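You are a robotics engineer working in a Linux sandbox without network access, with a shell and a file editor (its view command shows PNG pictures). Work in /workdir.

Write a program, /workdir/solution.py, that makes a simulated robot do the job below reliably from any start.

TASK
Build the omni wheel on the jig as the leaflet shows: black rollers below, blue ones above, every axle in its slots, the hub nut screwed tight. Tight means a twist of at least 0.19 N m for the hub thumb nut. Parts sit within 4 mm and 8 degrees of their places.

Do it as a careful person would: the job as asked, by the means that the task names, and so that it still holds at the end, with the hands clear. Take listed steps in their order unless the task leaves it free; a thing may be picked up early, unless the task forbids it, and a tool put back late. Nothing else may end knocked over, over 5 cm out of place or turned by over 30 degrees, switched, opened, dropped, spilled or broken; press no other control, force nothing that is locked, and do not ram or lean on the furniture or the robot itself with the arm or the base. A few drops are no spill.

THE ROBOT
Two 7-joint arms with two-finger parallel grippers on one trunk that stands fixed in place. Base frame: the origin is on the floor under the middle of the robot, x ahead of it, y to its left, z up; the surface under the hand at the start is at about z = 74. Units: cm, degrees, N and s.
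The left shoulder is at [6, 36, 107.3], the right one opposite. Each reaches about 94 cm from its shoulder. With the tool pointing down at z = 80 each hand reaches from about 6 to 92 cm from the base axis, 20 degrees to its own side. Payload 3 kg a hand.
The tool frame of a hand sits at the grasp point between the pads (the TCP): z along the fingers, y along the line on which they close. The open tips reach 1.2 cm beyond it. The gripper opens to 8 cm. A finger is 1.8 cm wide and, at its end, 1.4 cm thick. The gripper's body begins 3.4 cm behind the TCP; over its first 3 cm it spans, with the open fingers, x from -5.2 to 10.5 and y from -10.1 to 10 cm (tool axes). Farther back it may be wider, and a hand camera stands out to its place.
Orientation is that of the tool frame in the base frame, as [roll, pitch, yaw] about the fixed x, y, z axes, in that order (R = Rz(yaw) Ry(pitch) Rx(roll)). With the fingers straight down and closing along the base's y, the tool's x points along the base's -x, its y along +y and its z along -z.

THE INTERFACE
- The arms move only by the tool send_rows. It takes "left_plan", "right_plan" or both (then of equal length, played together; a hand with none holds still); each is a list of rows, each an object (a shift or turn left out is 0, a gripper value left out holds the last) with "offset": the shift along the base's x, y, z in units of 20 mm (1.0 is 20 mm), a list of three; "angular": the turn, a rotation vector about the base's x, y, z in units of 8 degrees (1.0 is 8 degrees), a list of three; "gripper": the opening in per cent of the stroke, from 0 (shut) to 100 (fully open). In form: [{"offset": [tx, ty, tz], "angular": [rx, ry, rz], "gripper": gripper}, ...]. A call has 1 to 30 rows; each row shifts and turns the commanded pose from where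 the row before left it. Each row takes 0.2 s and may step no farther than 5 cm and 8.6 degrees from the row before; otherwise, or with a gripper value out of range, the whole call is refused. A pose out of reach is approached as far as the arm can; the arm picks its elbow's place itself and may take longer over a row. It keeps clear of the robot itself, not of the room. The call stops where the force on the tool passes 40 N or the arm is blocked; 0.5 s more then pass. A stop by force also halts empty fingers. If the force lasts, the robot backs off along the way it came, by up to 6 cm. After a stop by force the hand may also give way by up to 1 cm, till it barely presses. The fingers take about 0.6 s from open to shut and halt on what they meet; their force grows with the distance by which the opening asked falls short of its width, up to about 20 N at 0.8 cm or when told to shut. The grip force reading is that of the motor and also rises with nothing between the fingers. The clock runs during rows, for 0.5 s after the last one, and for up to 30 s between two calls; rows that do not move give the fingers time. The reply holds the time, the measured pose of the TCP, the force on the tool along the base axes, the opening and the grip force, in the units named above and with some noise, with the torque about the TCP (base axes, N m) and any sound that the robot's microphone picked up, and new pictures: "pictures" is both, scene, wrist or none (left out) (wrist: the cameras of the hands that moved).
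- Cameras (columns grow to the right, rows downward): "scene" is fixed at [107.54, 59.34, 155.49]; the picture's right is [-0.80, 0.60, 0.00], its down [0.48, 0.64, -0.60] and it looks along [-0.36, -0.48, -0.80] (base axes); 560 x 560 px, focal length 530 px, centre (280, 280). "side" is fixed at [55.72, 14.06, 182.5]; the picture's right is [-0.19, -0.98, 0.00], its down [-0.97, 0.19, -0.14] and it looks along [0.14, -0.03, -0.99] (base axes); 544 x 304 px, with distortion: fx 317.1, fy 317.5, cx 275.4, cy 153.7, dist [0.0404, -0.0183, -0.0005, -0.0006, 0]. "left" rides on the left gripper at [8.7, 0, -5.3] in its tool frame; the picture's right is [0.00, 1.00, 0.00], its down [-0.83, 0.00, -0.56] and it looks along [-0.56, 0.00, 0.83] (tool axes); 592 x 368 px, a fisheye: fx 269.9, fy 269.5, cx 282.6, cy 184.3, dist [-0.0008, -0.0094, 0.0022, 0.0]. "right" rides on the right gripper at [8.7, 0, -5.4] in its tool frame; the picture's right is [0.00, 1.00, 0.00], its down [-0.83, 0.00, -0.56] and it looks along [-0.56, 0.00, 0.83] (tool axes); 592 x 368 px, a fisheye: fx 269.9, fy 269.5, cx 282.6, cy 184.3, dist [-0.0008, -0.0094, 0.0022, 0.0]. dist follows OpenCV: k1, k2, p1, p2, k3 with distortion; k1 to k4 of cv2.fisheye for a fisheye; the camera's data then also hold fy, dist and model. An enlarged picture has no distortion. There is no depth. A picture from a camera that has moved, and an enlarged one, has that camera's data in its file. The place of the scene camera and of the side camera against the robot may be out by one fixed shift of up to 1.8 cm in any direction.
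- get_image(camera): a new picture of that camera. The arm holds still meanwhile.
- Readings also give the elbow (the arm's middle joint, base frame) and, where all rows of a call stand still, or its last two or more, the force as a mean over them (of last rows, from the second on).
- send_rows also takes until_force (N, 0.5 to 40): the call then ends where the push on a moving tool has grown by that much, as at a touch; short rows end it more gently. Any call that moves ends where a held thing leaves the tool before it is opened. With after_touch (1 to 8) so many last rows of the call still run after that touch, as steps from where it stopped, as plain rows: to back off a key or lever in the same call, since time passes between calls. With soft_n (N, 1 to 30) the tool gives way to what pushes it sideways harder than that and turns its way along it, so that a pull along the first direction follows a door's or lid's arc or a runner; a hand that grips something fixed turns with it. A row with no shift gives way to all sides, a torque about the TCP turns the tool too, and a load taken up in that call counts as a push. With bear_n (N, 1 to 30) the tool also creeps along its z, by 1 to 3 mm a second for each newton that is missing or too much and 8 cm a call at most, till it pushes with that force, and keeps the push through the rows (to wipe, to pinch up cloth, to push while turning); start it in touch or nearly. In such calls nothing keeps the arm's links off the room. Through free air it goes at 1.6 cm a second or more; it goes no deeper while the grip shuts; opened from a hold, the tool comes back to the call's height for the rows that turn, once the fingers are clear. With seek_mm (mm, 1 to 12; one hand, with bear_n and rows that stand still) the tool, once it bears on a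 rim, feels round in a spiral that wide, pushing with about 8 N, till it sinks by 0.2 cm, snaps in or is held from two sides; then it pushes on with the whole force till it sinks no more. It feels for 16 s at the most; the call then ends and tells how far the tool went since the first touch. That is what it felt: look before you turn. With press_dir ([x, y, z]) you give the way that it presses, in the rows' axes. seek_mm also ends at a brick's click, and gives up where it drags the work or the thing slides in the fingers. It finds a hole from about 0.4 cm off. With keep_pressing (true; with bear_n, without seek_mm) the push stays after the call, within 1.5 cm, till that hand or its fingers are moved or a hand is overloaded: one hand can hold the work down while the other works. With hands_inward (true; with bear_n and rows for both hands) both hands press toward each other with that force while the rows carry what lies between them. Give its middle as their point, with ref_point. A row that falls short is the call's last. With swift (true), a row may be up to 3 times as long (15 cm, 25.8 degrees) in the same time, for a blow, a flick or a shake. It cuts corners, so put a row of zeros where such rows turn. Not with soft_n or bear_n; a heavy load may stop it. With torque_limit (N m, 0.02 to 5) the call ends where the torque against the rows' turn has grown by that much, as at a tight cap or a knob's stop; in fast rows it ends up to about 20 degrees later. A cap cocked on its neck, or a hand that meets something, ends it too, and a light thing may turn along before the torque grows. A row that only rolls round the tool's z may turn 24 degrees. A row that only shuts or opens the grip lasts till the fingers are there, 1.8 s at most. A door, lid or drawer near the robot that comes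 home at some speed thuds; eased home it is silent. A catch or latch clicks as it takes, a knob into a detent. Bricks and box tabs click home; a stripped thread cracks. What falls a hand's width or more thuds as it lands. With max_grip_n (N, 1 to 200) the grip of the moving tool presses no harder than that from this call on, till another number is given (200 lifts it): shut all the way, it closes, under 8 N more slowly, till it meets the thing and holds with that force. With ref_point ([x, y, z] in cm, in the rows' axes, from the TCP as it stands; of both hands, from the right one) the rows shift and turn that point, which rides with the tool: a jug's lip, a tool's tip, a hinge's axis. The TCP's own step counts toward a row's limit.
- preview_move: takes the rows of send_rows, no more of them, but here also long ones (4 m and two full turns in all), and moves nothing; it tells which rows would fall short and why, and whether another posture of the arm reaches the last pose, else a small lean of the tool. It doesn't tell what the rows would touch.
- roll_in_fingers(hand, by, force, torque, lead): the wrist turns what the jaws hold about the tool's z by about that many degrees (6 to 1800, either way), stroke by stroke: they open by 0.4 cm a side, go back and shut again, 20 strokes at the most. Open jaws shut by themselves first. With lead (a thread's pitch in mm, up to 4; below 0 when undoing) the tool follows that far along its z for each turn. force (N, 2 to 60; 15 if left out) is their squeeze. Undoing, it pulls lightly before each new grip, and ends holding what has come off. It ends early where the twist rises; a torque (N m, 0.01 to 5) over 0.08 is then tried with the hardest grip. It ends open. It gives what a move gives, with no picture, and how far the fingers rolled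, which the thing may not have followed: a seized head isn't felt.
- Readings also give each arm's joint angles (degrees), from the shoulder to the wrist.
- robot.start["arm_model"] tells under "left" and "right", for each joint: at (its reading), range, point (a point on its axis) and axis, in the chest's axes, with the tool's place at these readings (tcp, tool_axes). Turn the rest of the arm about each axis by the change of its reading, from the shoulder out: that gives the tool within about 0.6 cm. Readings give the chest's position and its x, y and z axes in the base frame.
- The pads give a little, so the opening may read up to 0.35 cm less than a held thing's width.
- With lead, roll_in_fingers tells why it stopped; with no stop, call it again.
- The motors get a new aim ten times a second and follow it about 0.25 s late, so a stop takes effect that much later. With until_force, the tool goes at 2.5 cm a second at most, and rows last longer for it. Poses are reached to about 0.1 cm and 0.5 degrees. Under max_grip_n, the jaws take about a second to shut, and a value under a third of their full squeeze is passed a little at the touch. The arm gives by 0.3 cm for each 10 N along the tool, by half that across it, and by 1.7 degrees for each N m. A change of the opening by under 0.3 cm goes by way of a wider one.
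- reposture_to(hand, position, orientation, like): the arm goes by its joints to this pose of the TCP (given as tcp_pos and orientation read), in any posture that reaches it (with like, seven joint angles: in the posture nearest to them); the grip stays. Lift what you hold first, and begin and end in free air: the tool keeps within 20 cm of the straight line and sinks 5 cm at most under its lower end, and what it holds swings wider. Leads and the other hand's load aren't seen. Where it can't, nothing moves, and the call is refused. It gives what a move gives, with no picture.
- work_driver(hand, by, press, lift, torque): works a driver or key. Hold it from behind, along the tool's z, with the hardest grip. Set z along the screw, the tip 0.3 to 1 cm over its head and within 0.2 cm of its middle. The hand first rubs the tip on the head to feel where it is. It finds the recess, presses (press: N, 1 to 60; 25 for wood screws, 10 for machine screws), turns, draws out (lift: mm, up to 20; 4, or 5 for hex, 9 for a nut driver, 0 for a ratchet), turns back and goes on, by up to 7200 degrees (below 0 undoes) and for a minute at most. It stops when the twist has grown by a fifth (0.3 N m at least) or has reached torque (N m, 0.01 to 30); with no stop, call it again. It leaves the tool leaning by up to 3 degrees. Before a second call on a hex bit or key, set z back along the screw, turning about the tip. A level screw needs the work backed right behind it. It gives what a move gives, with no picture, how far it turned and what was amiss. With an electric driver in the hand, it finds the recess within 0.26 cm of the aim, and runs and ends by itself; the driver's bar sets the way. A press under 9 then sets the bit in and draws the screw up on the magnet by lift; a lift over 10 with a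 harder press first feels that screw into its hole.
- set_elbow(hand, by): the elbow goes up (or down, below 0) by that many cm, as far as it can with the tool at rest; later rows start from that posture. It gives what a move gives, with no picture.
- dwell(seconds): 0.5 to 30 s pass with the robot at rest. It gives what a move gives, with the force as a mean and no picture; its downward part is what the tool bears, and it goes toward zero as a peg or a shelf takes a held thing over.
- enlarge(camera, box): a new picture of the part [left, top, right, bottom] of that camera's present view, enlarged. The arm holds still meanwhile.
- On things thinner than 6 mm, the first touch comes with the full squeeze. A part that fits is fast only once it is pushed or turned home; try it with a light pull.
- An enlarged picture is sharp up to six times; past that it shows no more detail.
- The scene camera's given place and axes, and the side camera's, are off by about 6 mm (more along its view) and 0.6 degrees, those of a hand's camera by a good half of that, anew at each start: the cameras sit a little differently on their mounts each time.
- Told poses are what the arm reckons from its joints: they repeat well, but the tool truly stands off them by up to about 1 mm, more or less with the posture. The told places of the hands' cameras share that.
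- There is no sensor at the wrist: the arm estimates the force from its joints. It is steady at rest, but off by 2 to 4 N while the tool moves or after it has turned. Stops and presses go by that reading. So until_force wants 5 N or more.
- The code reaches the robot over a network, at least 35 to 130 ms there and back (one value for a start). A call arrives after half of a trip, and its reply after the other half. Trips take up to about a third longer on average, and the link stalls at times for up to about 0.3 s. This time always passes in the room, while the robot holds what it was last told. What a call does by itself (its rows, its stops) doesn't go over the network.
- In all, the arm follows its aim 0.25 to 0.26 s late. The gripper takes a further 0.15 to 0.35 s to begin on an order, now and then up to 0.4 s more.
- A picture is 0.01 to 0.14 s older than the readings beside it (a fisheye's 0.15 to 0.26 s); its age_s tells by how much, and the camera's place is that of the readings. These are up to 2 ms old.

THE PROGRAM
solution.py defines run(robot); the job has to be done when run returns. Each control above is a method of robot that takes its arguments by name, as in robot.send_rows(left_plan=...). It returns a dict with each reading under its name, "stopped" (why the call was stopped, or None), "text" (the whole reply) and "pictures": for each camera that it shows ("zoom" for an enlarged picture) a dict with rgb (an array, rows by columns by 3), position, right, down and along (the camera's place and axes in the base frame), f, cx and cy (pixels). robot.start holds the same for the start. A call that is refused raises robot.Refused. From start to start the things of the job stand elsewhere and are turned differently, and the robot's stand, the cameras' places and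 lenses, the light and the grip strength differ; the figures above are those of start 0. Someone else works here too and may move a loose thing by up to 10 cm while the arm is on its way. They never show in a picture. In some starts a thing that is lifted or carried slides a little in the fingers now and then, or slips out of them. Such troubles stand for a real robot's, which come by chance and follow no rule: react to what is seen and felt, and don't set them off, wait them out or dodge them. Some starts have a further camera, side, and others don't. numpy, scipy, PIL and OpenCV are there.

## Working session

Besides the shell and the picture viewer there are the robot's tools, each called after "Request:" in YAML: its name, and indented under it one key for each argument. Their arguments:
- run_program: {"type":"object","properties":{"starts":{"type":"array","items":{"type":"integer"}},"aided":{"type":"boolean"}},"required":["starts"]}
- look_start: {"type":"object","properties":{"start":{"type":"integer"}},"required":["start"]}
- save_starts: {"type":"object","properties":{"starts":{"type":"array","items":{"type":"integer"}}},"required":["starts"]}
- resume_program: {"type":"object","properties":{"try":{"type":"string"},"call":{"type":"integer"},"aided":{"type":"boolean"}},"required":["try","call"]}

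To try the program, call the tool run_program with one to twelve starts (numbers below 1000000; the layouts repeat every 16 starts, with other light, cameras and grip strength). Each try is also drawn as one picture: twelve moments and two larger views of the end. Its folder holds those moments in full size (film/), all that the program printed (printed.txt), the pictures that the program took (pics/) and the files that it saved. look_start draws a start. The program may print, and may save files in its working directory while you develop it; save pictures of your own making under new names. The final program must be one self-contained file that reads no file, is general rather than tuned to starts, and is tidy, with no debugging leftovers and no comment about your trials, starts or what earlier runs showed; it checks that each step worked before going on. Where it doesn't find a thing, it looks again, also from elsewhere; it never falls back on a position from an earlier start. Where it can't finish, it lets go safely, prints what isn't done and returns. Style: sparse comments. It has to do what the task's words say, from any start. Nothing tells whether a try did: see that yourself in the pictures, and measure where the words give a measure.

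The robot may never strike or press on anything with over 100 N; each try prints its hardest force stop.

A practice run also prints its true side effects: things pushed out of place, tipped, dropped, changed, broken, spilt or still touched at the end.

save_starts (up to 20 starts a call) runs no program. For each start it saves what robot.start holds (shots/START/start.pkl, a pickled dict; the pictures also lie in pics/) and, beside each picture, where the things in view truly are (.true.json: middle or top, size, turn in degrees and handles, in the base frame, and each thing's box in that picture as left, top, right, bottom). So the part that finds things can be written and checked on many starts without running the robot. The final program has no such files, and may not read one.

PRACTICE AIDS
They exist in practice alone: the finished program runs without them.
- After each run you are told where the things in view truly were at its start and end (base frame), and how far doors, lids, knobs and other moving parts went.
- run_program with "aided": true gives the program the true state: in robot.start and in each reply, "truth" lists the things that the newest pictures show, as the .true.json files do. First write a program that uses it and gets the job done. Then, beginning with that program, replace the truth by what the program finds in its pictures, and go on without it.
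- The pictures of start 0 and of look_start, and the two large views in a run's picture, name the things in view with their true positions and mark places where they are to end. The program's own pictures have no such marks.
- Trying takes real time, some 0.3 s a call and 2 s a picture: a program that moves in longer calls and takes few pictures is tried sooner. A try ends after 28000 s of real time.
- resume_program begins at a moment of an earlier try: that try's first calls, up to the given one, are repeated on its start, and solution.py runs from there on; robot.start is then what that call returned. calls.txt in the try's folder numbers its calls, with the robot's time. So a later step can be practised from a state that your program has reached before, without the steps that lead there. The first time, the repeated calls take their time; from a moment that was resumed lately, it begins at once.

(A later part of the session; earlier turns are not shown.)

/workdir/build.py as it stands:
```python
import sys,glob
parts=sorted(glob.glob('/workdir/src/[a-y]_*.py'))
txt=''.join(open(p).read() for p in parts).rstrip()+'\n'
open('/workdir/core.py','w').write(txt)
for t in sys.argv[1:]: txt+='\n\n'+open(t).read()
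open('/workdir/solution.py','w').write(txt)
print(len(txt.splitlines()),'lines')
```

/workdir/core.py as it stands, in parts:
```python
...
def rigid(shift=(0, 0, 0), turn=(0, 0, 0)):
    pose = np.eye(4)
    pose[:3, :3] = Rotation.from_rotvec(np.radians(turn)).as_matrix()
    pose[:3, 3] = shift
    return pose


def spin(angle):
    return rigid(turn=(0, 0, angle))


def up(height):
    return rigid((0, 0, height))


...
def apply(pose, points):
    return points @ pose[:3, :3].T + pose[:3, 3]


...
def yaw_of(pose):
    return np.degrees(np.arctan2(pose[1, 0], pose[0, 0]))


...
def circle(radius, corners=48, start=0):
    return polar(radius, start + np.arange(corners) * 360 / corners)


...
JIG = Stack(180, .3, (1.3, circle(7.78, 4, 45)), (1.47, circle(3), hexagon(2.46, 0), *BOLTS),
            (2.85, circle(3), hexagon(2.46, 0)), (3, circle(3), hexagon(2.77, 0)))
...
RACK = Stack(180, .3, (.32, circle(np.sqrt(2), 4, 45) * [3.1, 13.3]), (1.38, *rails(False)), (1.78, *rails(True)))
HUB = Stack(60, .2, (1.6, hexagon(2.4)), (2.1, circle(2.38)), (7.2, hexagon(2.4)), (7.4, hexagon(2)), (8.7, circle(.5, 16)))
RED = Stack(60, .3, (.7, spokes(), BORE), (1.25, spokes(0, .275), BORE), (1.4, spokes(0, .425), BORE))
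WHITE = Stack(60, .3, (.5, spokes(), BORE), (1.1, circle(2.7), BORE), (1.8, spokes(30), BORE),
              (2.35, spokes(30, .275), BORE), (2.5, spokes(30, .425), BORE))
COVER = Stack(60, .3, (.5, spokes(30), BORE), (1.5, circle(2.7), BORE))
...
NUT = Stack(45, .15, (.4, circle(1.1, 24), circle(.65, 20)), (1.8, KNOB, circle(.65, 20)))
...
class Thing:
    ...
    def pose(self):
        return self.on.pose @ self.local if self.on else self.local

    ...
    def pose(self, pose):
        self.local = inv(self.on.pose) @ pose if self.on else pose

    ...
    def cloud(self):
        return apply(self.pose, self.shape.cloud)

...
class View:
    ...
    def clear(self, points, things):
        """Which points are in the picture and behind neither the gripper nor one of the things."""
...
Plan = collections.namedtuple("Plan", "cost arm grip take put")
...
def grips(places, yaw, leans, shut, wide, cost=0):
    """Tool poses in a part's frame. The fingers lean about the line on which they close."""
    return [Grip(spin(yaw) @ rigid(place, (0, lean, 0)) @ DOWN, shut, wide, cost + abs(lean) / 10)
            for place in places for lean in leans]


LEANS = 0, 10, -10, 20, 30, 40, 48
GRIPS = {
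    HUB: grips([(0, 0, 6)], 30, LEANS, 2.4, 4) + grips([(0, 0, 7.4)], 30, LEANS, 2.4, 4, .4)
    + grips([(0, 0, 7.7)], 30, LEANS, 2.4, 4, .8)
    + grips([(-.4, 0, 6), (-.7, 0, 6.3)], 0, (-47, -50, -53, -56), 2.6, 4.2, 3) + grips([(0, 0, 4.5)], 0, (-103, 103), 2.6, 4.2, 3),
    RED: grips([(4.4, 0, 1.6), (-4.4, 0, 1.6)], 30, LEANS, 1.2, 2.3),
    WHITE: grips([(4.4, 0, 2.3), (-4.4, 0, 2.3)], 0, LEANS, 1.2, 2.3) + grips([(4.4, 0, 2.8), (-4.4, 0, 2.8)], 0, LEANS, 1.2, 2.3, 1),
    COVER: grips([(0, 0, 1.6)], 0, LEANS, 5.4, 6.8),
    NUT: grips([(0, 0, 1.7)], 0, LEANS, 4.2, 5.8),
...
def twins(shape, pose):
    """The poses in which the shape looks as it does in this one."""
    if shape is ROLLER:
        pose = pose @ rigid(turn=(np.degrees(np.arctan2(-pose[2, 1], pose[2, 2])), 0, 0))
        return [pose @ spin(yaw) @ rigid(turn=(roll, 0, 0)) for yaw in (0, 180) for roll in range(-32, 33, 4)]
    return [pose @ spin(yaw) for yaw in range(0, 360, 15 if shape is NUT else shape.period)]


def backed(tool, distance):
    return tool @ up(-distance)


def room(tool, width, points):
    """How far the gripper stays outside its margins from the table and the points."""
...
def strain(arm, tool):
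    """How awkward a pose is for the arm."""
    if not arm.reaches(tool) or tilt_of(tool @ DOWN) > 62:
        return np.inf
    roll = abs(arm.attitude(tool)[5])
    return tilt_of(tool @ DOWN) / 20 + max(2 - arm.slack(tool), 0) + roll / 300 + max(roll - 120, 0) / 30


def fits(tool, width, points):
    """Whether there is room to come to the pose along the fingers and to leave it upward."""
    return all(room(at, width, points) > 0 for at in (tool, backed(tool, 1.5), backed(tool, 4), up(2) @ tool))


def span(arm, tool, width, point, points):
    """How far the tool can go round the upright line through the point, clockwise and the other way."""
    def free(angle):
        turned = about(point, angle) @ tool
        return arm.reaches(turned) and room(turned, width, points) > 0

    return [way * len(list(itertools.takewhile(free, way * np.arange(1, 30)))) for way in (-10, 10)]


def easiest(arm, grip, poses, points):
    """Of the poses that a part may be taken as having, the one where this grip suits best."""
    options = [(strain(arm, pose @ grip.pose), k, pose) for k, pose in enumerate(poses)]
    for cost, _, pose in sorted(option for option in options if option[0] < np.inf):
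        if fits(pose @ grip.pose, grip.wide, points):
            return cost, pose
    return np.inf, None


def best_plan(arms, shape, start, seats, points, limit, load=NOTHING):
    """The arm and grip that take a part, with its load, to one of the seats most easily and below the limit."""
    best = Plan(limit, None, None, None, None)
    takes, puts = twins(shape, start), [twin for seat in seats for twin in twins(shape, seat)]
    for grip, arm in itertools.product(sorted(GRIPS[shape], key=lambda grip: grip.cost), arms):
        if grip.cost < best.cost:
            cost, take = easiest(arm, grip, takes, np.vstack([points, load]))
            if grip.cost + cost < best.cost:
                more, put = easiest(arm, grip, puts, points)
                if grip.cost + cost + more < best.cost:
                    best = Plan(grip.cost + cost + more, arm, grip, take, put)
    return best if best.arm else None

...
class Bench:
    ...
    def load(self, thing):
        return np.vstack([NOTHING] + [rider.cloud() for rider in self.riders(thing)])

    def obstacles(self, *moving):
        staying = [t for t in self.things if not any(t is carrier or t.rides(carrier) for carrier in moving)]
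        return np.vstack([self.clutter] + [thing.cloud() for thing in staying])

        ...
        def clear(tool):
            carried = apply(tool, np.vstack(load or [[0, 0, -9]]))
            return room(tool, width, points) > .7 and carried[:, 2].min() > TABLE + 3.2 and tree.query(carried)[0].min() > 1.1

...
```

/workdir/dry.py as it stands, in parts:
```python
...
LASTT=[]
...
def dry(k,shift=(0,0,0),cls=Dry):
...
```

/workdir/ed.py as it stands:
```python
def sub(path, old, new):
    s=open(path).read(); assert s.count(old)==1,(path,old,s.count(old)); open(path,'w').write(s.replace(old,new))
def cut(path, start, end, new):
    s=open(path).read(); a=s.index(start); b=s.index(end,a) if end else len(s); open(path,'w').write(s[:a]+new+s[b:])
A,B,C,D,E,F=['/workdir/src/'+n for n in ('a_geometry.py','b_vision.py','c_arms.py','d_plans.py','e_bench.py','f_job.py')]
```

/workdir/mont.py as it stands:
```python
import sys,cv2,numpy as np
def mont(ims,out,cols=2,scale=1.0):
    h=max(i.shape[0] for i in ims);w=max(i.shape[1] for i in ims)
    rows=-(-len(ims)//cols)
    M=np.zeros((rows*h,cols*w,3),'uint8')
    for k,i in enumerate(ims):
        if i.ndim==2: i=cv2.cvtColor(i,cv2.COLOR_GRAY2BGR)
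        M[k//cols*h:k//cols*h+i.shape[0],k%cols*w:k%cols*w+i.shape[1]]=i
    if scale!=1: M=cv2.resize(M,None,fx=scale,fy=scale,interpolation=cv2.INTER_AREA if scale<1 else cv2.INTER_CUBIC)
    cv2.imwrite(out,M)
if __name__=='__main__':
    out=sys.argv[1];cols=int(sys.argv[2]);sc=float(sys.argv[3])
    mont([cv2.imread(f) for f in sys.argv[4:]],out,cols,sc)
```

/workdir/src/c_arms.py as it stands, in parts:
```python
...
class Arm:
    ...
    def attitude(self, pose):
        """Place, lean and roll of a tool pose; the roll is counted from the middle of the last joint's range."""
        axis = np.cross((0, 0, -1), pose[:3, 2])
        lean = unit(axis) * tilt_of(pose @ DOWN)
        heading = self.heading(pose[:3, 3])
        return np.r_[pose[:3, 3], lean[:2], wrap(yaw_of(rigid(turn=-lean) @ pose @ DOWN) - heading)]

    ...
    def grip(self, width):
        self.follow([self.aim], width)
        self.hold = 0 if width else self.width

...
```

```bash
cd /workdir && export OMP_NUM_THREADS=1 && cat > t.py <<'E'
from dry import *
import sys
class D(Dry):
    def advance(s,step):
        if step.parts[0] is s.white:
            t=s.white; pts=s.obstacles(t); print('white',t.pose[:2,3],yaw_of(t.pose),'jig',s.jig.pose[:2,3])
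            rows=[]
            for g in GRIPS[WHITE]:
                for arm in s.arms:
                    for tw in twins(WHITE,t.pose):
                        tool=tw@g.pose; c=strain(arm,tool)
                        if c<np.inf:
                            r=min(room(at,g.wide,pts) for at in (tool, backed(tool, 1.5), backed(tool, 4), up(2) @ tool))
                            if r>-.25: rows.append((g.cost+c,arm.name[0],r,arm.attitude(tool),easiest(arm,g,twins(WHITE,s.red.pose@up(1.4)),pts)[0]))
            for r in sorted(rows,key=lambda r:r[0])[:9]: print('  %.1f %s room %.2f %s put %.1f'%r)
            im=np.full((500,500,3),255,np.uint8)
            for P,c in ((pts,None),(t.cloud(),(255,0,0))):
                for p in P[np.argsort(P[:,2])]: cv2.circle(im,(int(250-(p[1]-t.pose[1,3])*10),int(250-(p[0]-t.pose[0,3])*10)),1,c or (0,int(max(200-(p[2]-74)*20,0)),int(min((p[2]-74)*25,255))),-1)
            cv2.imwrite('v/w%d.png'%s.k,im)
            raise RuntimeError
        return super().advance(step)
for k in sys.argv[1:]: dry(int(k),cls=D)
E
python3 t.py 13 2 7 | grep -v FAIL | cut -c1-120; python3 mont.py v/m.png 3 0.8 v/w13.png v/w2.png v/w7.png
```

```text
white [ 87.6 -11.2] 126.0 jig [78.  4.]
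  2.7 r room -0.03 [ 83.2 -11.7  76.8   1.   -9.9 -56.5] put 0.6
  3.0 r room -0.03 [ 83.2 -11.7  76.8   1.   -9.9 123.5] put 0.8
white [84.9 -8.4] -8.0 jig [83.   9.1]
  1.5 r room 0.86 [ 82.2 -11.9  76.3   7.9  -6.2 -10.6] put inf
  1.7 r room -0.05 [ 80.5  -7.8  76.3  -1.4  -9.9 -73.7] put inf
  1.9 r room -0.05 [ 80.5  -7.8  76.3  -1.4  -9.9 106.3] put inf
  2.5 r room 1.36 [ 82.2 -11.9  76.8   7.9  -6.2 -10.6] put inf
  2.7 r room 0.38 [ 80.5  -7.8  76.8  -1.4  -9.9 -73.7] put inf
  2.9 r room 0.38 [ 80.5  -7.8  76.8  -1.4  -9.9 106.3] put inf
  3.4 r room -0.24 [ 80.5  -7.8  76.3  -2.8 -19.8 106.3] put 2.1
  4.4 r room 0.09 [ 80.5  -7.8  76.8  -2.8 -19.8 106.3] put 2.1
  5.9 r room -0.13 [ 80.5  -7.8  76.8  -4.2 -29.7 106.3] put 2.4
white [81.  -2.3] 58.00000000000001 jig [78. 14.]
  0.6 r room 1.00 [78.7 -6.  76.3  0.  -0.  -9.4] put inf
  1.5 r room 0.23 [ 76.6  -2.1  76.8  -0.   -0.  -72.6] put inf
  1.5 r room 0.86 [78.7 -6.  76.3  8.5 -5.3 -9.4] put inf
  1.6 r room 1.50 [78.7 -6.  76.8  0.  -0.  -9.4] put inf
  1.6 r room 0.23 [ 76.6  -2.1  76.8   0.    0.  107.4] put inf
  1.7 l room -0.15 [ 76.6  -2.1  76.3  -0.3 -10.   71.4] put 0.6
  1.7 r room -0.15 [ 76.6  -2.1  76.3  -0.3 -10.  -72.6] put inf
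  1.9 r room -0.15 [ 76.6  -2.1  76.3  -0.3 -10.  107.4] put inf
  1.9 l room -0.15 [  76.6   -2.1   76.3   -0.3  -10.  -108.6] put 0.6
```

View /workdir/v/m.png

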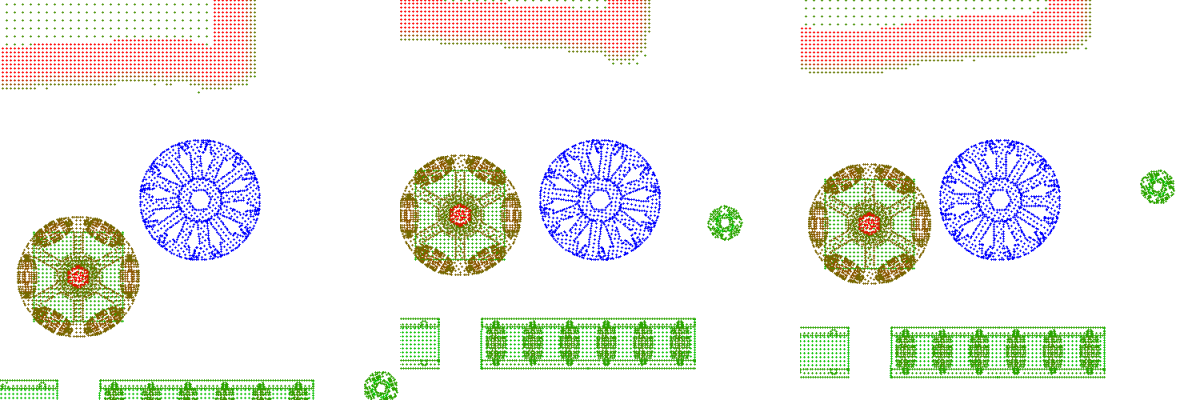

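```bash
cd /workdir && export OMP_NUM_THREADS=1 && python3 - <<'X'
from ed import *
cut(D,'def fits(','def span(','''def fits(tool, width, points, least=0):
    """Whether there is room to come to the pose along the fingers and to leave it upward."""
    return all(room(at, width, points) > least for at in (tool, backed(tool, 1.5), backed(tool, 4), up(2) @ tool))


''')
cut(D,'def easiest(','def best_plan(','''def easiest(arm, grip, poses, points, limit=np.inf):
    """Of the poses that a part may be taken as having, the one where this grip suits best. A narrow fit costs more."""
    strains = [strain(arm, pose @ grip.pose) for pose in poses]
    options = [(cost + more, k, least) for k, cost in enumerate(strains) for more, least in ((0, 0), (6, -.2))]
    for cost, k, least in sorted(option for option in options if option[0] < limit):
        if fits(poses[k] @ grip.pose, grip.wide, points, least):
            return cost, poses[k]
    return np.inf, None


''')
cut(D,'''        if grip.cost < best.cost:''','    return best if','''        if grip.cost < best.cost:
            first, take = easiest(arm, grip, takes, near, best.cost - grip.cost)
            if take is not None:
                second, put = easiest(arm, grip, puts, points, best.cost - grip.cost - first)
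                if put is not None:
                    best = Plan(grip.cost + first + second, arm, grip, take, put)
''')
sub(D,"    best = Plan(limit, None, None, None, None)\n","    best, near = Plan(limit, None, None, None, None), np.vstack([points, load])\n")
sub(D,"LEANS = 0, 10, -10, 20, 30, 40, 48","LEANS = 0, 10, -10, 20, -20, 30, 40, 48")
sub(D," + grips([(4.4, 0, 2.8), (-4.4, 0, 2.8)], 0, LEANS, 1.2, 2.3, 1),"," + grips([(4.4, 0, 2.8), (-4.4, 0, 2.8)], 0, LEANS, 1.2, 2.3, 1)\n    + grips([(4.2, 0, 3.05), (-4.2, 0, 3.05)], 0, LEANS, 1.2, 2.3, 5),")
X
python3 build.py; python3 - <<'E'
import pickle,numpy as np
L=pickle.load(open('/workdir/layouts.pkl','rb'))
for k in range(16):
    P=L[k]['poses']; j=P['jig'][:2,3]; c=L[k]['clutter']; hi=c[c[:,2]>78]; lo=c[(c[:,2]<77)&(abs(c[:,1])<70)&(c[:,0]>56)&(c[:,0]<84)]
    print(k,'jig %.0f %.0f'%tuple(j),' '.join('%s %.0f,%.0f'%(n[:3],*(P[n][:2,3]-(0,j[1]))) for n in ('hub','red','white','yellow','nut')),'| leaflet x>%.0f y %.0f..%.0f'%(hi[abs(hi[:,1])<45][:,0].min(),hi[abs(hi[:,1])<45][:,1].min(),hi[:,1].max()),'free y %.0f..%.0f'%(lo[lo[:,1]<0][:,1].max(),lo[lo[:,1]>20][:,1].min()))
E
```

```text
1522 lines
0 jig 78 9 hub 78,-7 red 85,13 whi 86,-21 yel 79,32 nut 88,-41 | leaflet x>99 y -44..84 free y -36..54
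1 jig 78 9 hub 84,-32 red 77,14 whi 81,-16 yel 74,33 nut 72,-32 | leaflet x>94 y -44..84 free y -36..54
2 jig 83 9 hub 86,-40 red 83,15 whi 85,-18 yel 86,34 nut 82,-33 | leaflet x>103 y -14..84 free y -1..21
3 jig 78 -6 hub 94,-36 red 79,14 whi 80,-18 yel 76,33 nut 75,-40 | leaflet x>93 y -44..84 free y -51..39
4 jig 78 4 hub 84,-30 red 83,15 whi 82,-14 yel 80,35 nut 90,-40 | leaflet x>98 y -44..84 free y -40..48
5 jig 78 4 hub 72,-32 red 75,14 whi 76,-15 yel 78,33 nut 80,-37 | leaflet x>92 y -23..84 free y -41..49
6 jig 78 -1 hub 88,-39 red 79,15 whi 77,-17 yel 74,34 nut 93,-31 | leaflet x>94 y -44..84 free y -46..43
7 jig 78 14 hub 66,-40 red 78,18 whi 81,-16 yel 74,39 nut 83,-36 | leaflet x>98 y -44..84 free y -30..57
8 jig 78 -6 hub 96,-31 red 76,17 whi 77,-20 yel 73,39 nut 68,-39 | leaflet x>90 y -44..84 free y -51..38
9 jig 78 4 hub 69,-22 red 78,14 whi 83,-22 yel 75,34 nut 82,-41 | leaflet x>97 y -44..84 free y -41..48
10 jig 78 4 hub 76,-32 red 76,15 whi 82,-17 yel 83,34 nut 61,-39 | leaflet x>98 y -44..84 free y -41..48
11 jig 78 14 hub 91,-35 red 76,17 whi 77,-20 yel 77,36 nut 70,-7 | leaflet x>92 y -44..84 free y -31..58
12 jig 78 -6 hub 87,-34 red 80,21 whi 80,-15 yel 69,39 nut 72,-32 | leaflet x>96 y -44..84 free y -51..38
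13 jig 78 4 hub 78,-32 red 83,15 whi 88,-15 yel 84,34 nut 64,-38 | leaflet x>102 y -44..84 free y -41..48
14 jig 78 4 hub 87,-33 red 82,17 whi 84,-17 yel 79,36 nut 78,-39 | leaflet x>100 y -44..84 free y -41..49
15 jig 78 -1 hub 86,-36 red 76,23 whi 80,-16 yel 68,41 nut 75,-33 | leaflet x>97 y -44..84 free y -46..43
```

```bash
cd /workdir && export OMP_NUM_THREADS=1 && cat > rnd.py <<'E'
from dry import *
import dry as DRY
def make(seed):
    g=np.random.default_rng(seed); base=LAY[int(g.integers(16))]; P=dict(base['poses']); j=P['jig'][:2,3]; C=base['clutter']
    pts=[apply(P['jig'],JIG.cloud),apply(P['blackrack'],RACK.cloud),apply(P['bluerack'],RACK.cloud)]; ct=cKDTree(C[:,:2])
    for n,sh,xs,ys in (('red',RED,(74,87),(13,24)),('white',WHITE,(75,89),(-23,-13)),('yellow',COVER,(67,87),(31,42)),('hub',HUB,(65,97),(-41,-5)),('nut',NUT,(60,94),(-42,-5))):
        tree=cKDTree(np.vstack(pts)[:,:2])
        for i in range(3000):
            p=rigid((g.uniform(*xs),j[1]+g.uniform(*ys),74),(0,0,g.uniform(0,360)))
            if tree.query(p[:2,3])[0]>sh.radius+(.6 if sh.radius>5 else 2.5) and ct.query(p[:2,3])[0]>sh.radius+1.5: break
        else: p=base['poses'][n]
        P[n]=p; pts.append(apply(p,sh.cloud))
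    P['jig']=P['jig']@spin(90*g.integers(2))
    return dict(poses=P,clutter=C)
if __name__=='__main__':
    LAY=DRY.LAY=dict(enumerate(LAY)) if isinstance(LAY,list) else LAY
    for seed in map(int,sys.argv[1:]):
        LAY[seed]=make(seed); DRY.LASTT.clear(); dry(seed)
E
(python3 dry.py 0 0 13 2 > v/r0.txt 2>&1; python3 rnd.py $(seq 100 160) >> v/r0.txt 2>&1) > /dev/null 2>&1 &
python3 build.py dev/log.py
```

```text
1629 lines
```

Request:
run_program:
  starts: [34,45,38,40]

```text
start 34: the program ran to its end; ended at 1424 s after 892 calls; force stops 0; side effects: none; picture: runs/020_start34/film.png
truly, at the start (base frame, cm): wheel hub middle [85.5, -30.8, 78.3], turned -113.0 degrees; red spoke plate middle [82.6, 24.3, 74.7], turned 91.0 degrees; white spoke plate middle [84.9, -8.4, 75.2], turned -8.0 degrees; yellow cover plate middle [85.6, 43.1, 74.7], turned -94.0 degrees; black roller middle [67.0, 36.5, 75.6], turned -90.0 degrees; black roller middle [67.0, 31.9, 75.6], turned -90.0 degrees; black roller middle [67.0, 27.3, 75.6], turned -90.0 degrees; black roller middle [67.0, 22.7, 75.6], turned -90.0 degrees; black roller middle [67.0, 18.1, 75.6], turned -90.0 degrees; black roller middle [67.0, 13.5, 75.6], turned -90.0 degrees; blue roller middle [67.0, 4.5, 75.6], turned -90.0 degrees; blue roller middle [67.0, -0.1, 75.6], turned -90.0 degrees; blue roller middle [67.0, -4.7, 75.6], turned -90.0 degrees; blue roller middle [67.0, -9.3, 75.6], turned -90.0 degrees; blue roller middle [67.0, -13.9, 75.6], turned -90.0 degrees; blue roller middle [67.0, -18.5, 75.6], turned -90.0 degrees
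truly, at the end (base frame, cm): wheel hub middle [83.0, 9.0, 79.7], turned 26.0 degrees; red spoke plate middle [83.0, 9.0, 78.3], turned 28.0 degrees; white spoke plate middle [83.0, 9.0, 80.2], turned 148.0 degrees; yellow cover plate middle [83.0, 9.0, 82.2], turned -92.0 degrees; black roller middle [77.4, 5.9, 78.5], turned -152.0 degrees; black roller middle [77.6, 12.3, 78.5], turned 148.0 degrees; black roller middle [83.3, 15.3, 78.5], turned -92.0 degrees; black roller middle [82.8, 2.6, 78.5], turned -92.0 degrees; black roller middle [88.4, 5.6, 78.5], turned -33.0 degrees; black roller middle [88.6, 12.0, 78.5], turned 28.0 degrees; blue roller middle [89.3, 8.8, 81.0], turned -2.0 degrees; blue roller middle [86.0, 3.4, 81.0], turned -62.0 degrees; blue roller middle [79.5, 3.6, 81.0], turned 59.0 degrees; blue roller middle [76.6, 9.2, 81.0], turned -2.0 degrees; blue roller middle [80.0, 14.6, 81.0], turned -62.0 degrees; blue roller middle [86.5, 14.3, 81.0], turned -122.0 degrees
Setback: the cover isn't where it was
The wheel is built and its nut is tight.

start 45: the program ran to its end; ended at 961 s after 479 calls; force stops 0; side effects: none; picture: runs/020_start45/film.png
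truly, at the start (base frame, cm): wheel hub middle [77.8, -28.5, 78.3], turned 116.0 degrees; red spoke plate middle [83.3, 19.4, 74.7], turned -177.0 degrees; white spoke plate middle [87.6, -11.1, 75.2], turned 126.0 degrees; yellow cover plate middle [83.7, 37.8, 74.7], turned -175.0 degrees; black roller middle [62.0, 31.6, 75.6], turned -90.0 degrees; black roller middle [62.0, 27.0, 75.6], turned -90.0 degrees; black roller middle [62.0, 22.4, 75.6], turned -90.0 degrees; black roller middle [62.0, 17.8, 75.6], turned -90.0 degrees; black roller middle [62.0, 13.2, 75.6], turned -90.0 degrees; black roller middle [62.0, 8.6, 75.6], turned -90.0 degrees; blue roller middle [62.0, -0.4, 75.6], turned -90.0 degrees; blue roller middle [62.0, -5.0, 75.6], turned -90.0 degrees; blue roller middle [62.0, -9.6, 75.6], turned -90.0 degrees; blue roller middle [62.0, -14.2, 75.6], turned -90.0 degrees; blue roller middle [62.0, -18.8, 75.6], turned -90.0 degrees; blue roller middle [62.0, -23.4, 75.6], turned -90.0 degrees
truly, at the end (base frame, cm): wheel hub middle [78.0, 4.0, 79.7], turned 146.0 degrees; red spoke plate middle [78.0, 4.0, 78.3], turned -154.0 degrees; white spoke plate middle [78.0, 4.0, 80.2], turned 26.0 degrees; yellow cover plate middle [78.0, 4.0, 82.2], turned 146.0 degrees; black roller middle [72.3, 1.1, 78.5], turned -154.0 degrees; black roller middle [78.4, 10.4, 78.5], turned -94.0 degrees; black roller middle [83.3, 0.4, 78.5], turned 146.0 degrees; black roller middle [83.8, 6.8, 78.5], turned -154.0 degrees; black roller middle [77.6, -2.4, 78.5], turned -94.0 degrees; black roller middle [72.7, 7.5, 78.5], turned -34.0 degrees; blue roller middle [75.2, 9.8, 81.0], turned 116.0 degrees; blue roller middle [84.4, 3.7, 81.0], turned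 -4.0 degrees; blue roller middle [80.8, -1.7, 81.0], turned 116.0 degrees; blue roller middle [74.5, -1.3, 81.0], turned -124.0 degrees; blue roller middle [71.7, 4.5, 81.0], turned -4.0 degrees; blue roller middle [81.6, 9.3, 81.0], turned -124.0 degrees
The wheel is built and its nut is tight.

start 38: the program ran to its end; ended at 1090 s after 540 calls; force stops 0; side effects: none; picture: runs/020_start38/film.png
truly, at the start (base frame, cm): wheel hub middle [87.5, -39.6, 78.3], turned -51.0 degrees; red spoke plate middle [79.1, 14.1, 74.7], turned -18.0 degrees; white spoke plate middle [77.3, -18.1, 75.2], turned -35.0 degrees; yellow cover plate middle [74.0, 32.5, 74.7], turned -90.0 degrees; black roller middle [62.0, 26.5, 75.6], turned -90.0 degrees; black roller middle [62.0, 21.9, 75.6], turned -90.0 degrees; black roller middle [62.0, 17.3, 75.6], turned -90.0 degrees; black roller middle [62.0, 12.7, 75.6], turned -90.0 degrees; black roller middle [62.0, 8.1, 75.6], turned -90.0 degrees; black roller middle [62.0, 3.5, 75.6], turned -90.0 degrees; blue roller middle [62.0, -5.5, 75.6], turned -90.0 degrees; blue roller middle [62.0, -10.1, 75.6], turned -90.0 degrees; blue roller middle [62.0, -14.7, 75.6], turned -90.0 degrees; blue roller middle [62.0, -19.3, 75.6], turned -90.0 degrees; blue roller middle [62.0, -23.9, 75.6], turned -90.0 degrees; blue roller middle [62.0, -28.5, 75.6], turned -90.0 degrees
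truly, at the end (base frame, cm): wheel hub middle [78.0, -1.0, 79.7], turned 86.0 degrees; red spoke plate middle [78.0, -1.0, 78.3], turned -32.0 degrees; white spoke plate middle [78.0, -1.0, 80.2], turned 148.0 degrees; yellow cover plate middle [78.0, -1.0, 82.2], turned -93.0 degrees; black roller middle [77.9, -7.4, 78.5], turned -92.0 degrees; black roller middle [72.6, 2.4, 78.5], turned -32.0 degrees; black roller middle [83.6, 2.0, 78.5], turned 27.0 degrees; black roller middle [78.2, 5.4, 78.5], turned 88.0 degrees; black roller middle [83.4, -4.4, 78.5], turned -32.0 degrees; black roller middle [72.4, -4.0, 78.5], turned 28.0 degrees; blue roller middle [81.0, -6.6, 81.0], turned -62.0 degrees; blue roller middle [74.6, -6.4, 81.0], turned 58.0 degrees; blue roller middle [71.7, -0.7, 81.0], turned -2.0 degrees; blue roller middle [75.1, 4.6, 81.0], turned -62.0 degrees; blue roller middle [81.4, 4.4, 81.0], turned -122.0 degrees; blue roller middle [84.4, -1.3, 81.0], turned 178.0 degrees
Setback: a part slipped from the right hand
The wheel is built and its nut is tight.

start 40: the program ran to its end; ended at 933 s after 466 calls; force stops 0; side effects: none; picture: runs/020_start40/film.png
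truly, at the start (base frame, cm): wheel hub middle [95.7, -37.1, 78.3], turned -147.0 degrees; red spoke plate middle [76.4, 11.2, 74.7], turned -65.0 degrees; white spoke plate middle [76.6, -26.0, 75.2], turned 77.0 degrees; yellow cover plate middle [73.0, 32.7, 74.7], turned 93.0 degrees; black roller middle [62.0, 21.6, 75.6], turned -90.0 degrees; black roller middle [62.0, 17.0, 75.6], turned -90.0 degrees; black roller middle [62.0, 12.4, 75.6], turned -90.0 degrees; black roller middle [62.0, 7.8, 75.6], turned -90.0 degrees; black roller middle [62.0, 3.2, 75.6], turned -90.0 degrees; black roller middle [62.0, -1.4, 75.6], turned -90.0 degrees; blue roller middle [62.0, -10.4, 75.6], turned -90.0 degrees; blue roller middle [62.0, -15.0, 75.6], turned -90.0 degrees; blue roller middle [62.0, -19.6, 75.6], turned -90.0 degrees; blue roller middle [62.0, -24.2, 75.6], turned -90.0 degrees; blue roller middle [62.0, -28.8, 75.6], turned -90.0 degrees; blue roller middle [62.0, -33.4, 75.6], turned -90.0 degrees
truly, at the end (base frame, cm): wheel hub middle [78.0, -6.0, 79.7], turned -154.0 degrees; red spoke plate middle [78.0, -6.0, 78.3], turned -32.0 degrees; white spoke plate middle [78.0, -6.0, 80.2], turned -32.0 degrees; yellow cover plate middle [78.0, -6.0, 82.2], turned 28.0 degrees; black roller middle [83.5, -9.3, 78.5], turned -32.0 degrees; black roller middle [72.3, -9.0, 78.5], turned 29.0 degrees; black roller middle [78.1, 0.3, 78.5], turned 88.0 degrees; black roller middle [72.5, -2.7, 78.5], turned 148.0 degrees; black roller middle [83.6, -3.0, 78.5], turned 28.0 degrees; black roller middle [77.7, -12.4, 78.5], turned 89.0 degrees; blue roller middle [81.1, -11.5, 81.0], turned -62.0 degrees; blue roller middle [74.6, -11.4, 81.0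], turned 59.0 degrees; blue roller middle [71.6, -5.9, 81.0], turned 178.0 degrees; blue roller middle [75.0, -0.4, 81.0], turned -62.0 degrees; blue roller middle [84.4, -6.2, 81.0], turned 179.0 degrees; blue roller middle [81.4, -0.6, 81.0], turned -122.0 degrees
Setback: the red plate isn't where it was
The wheel is built and its nut is tight.
```

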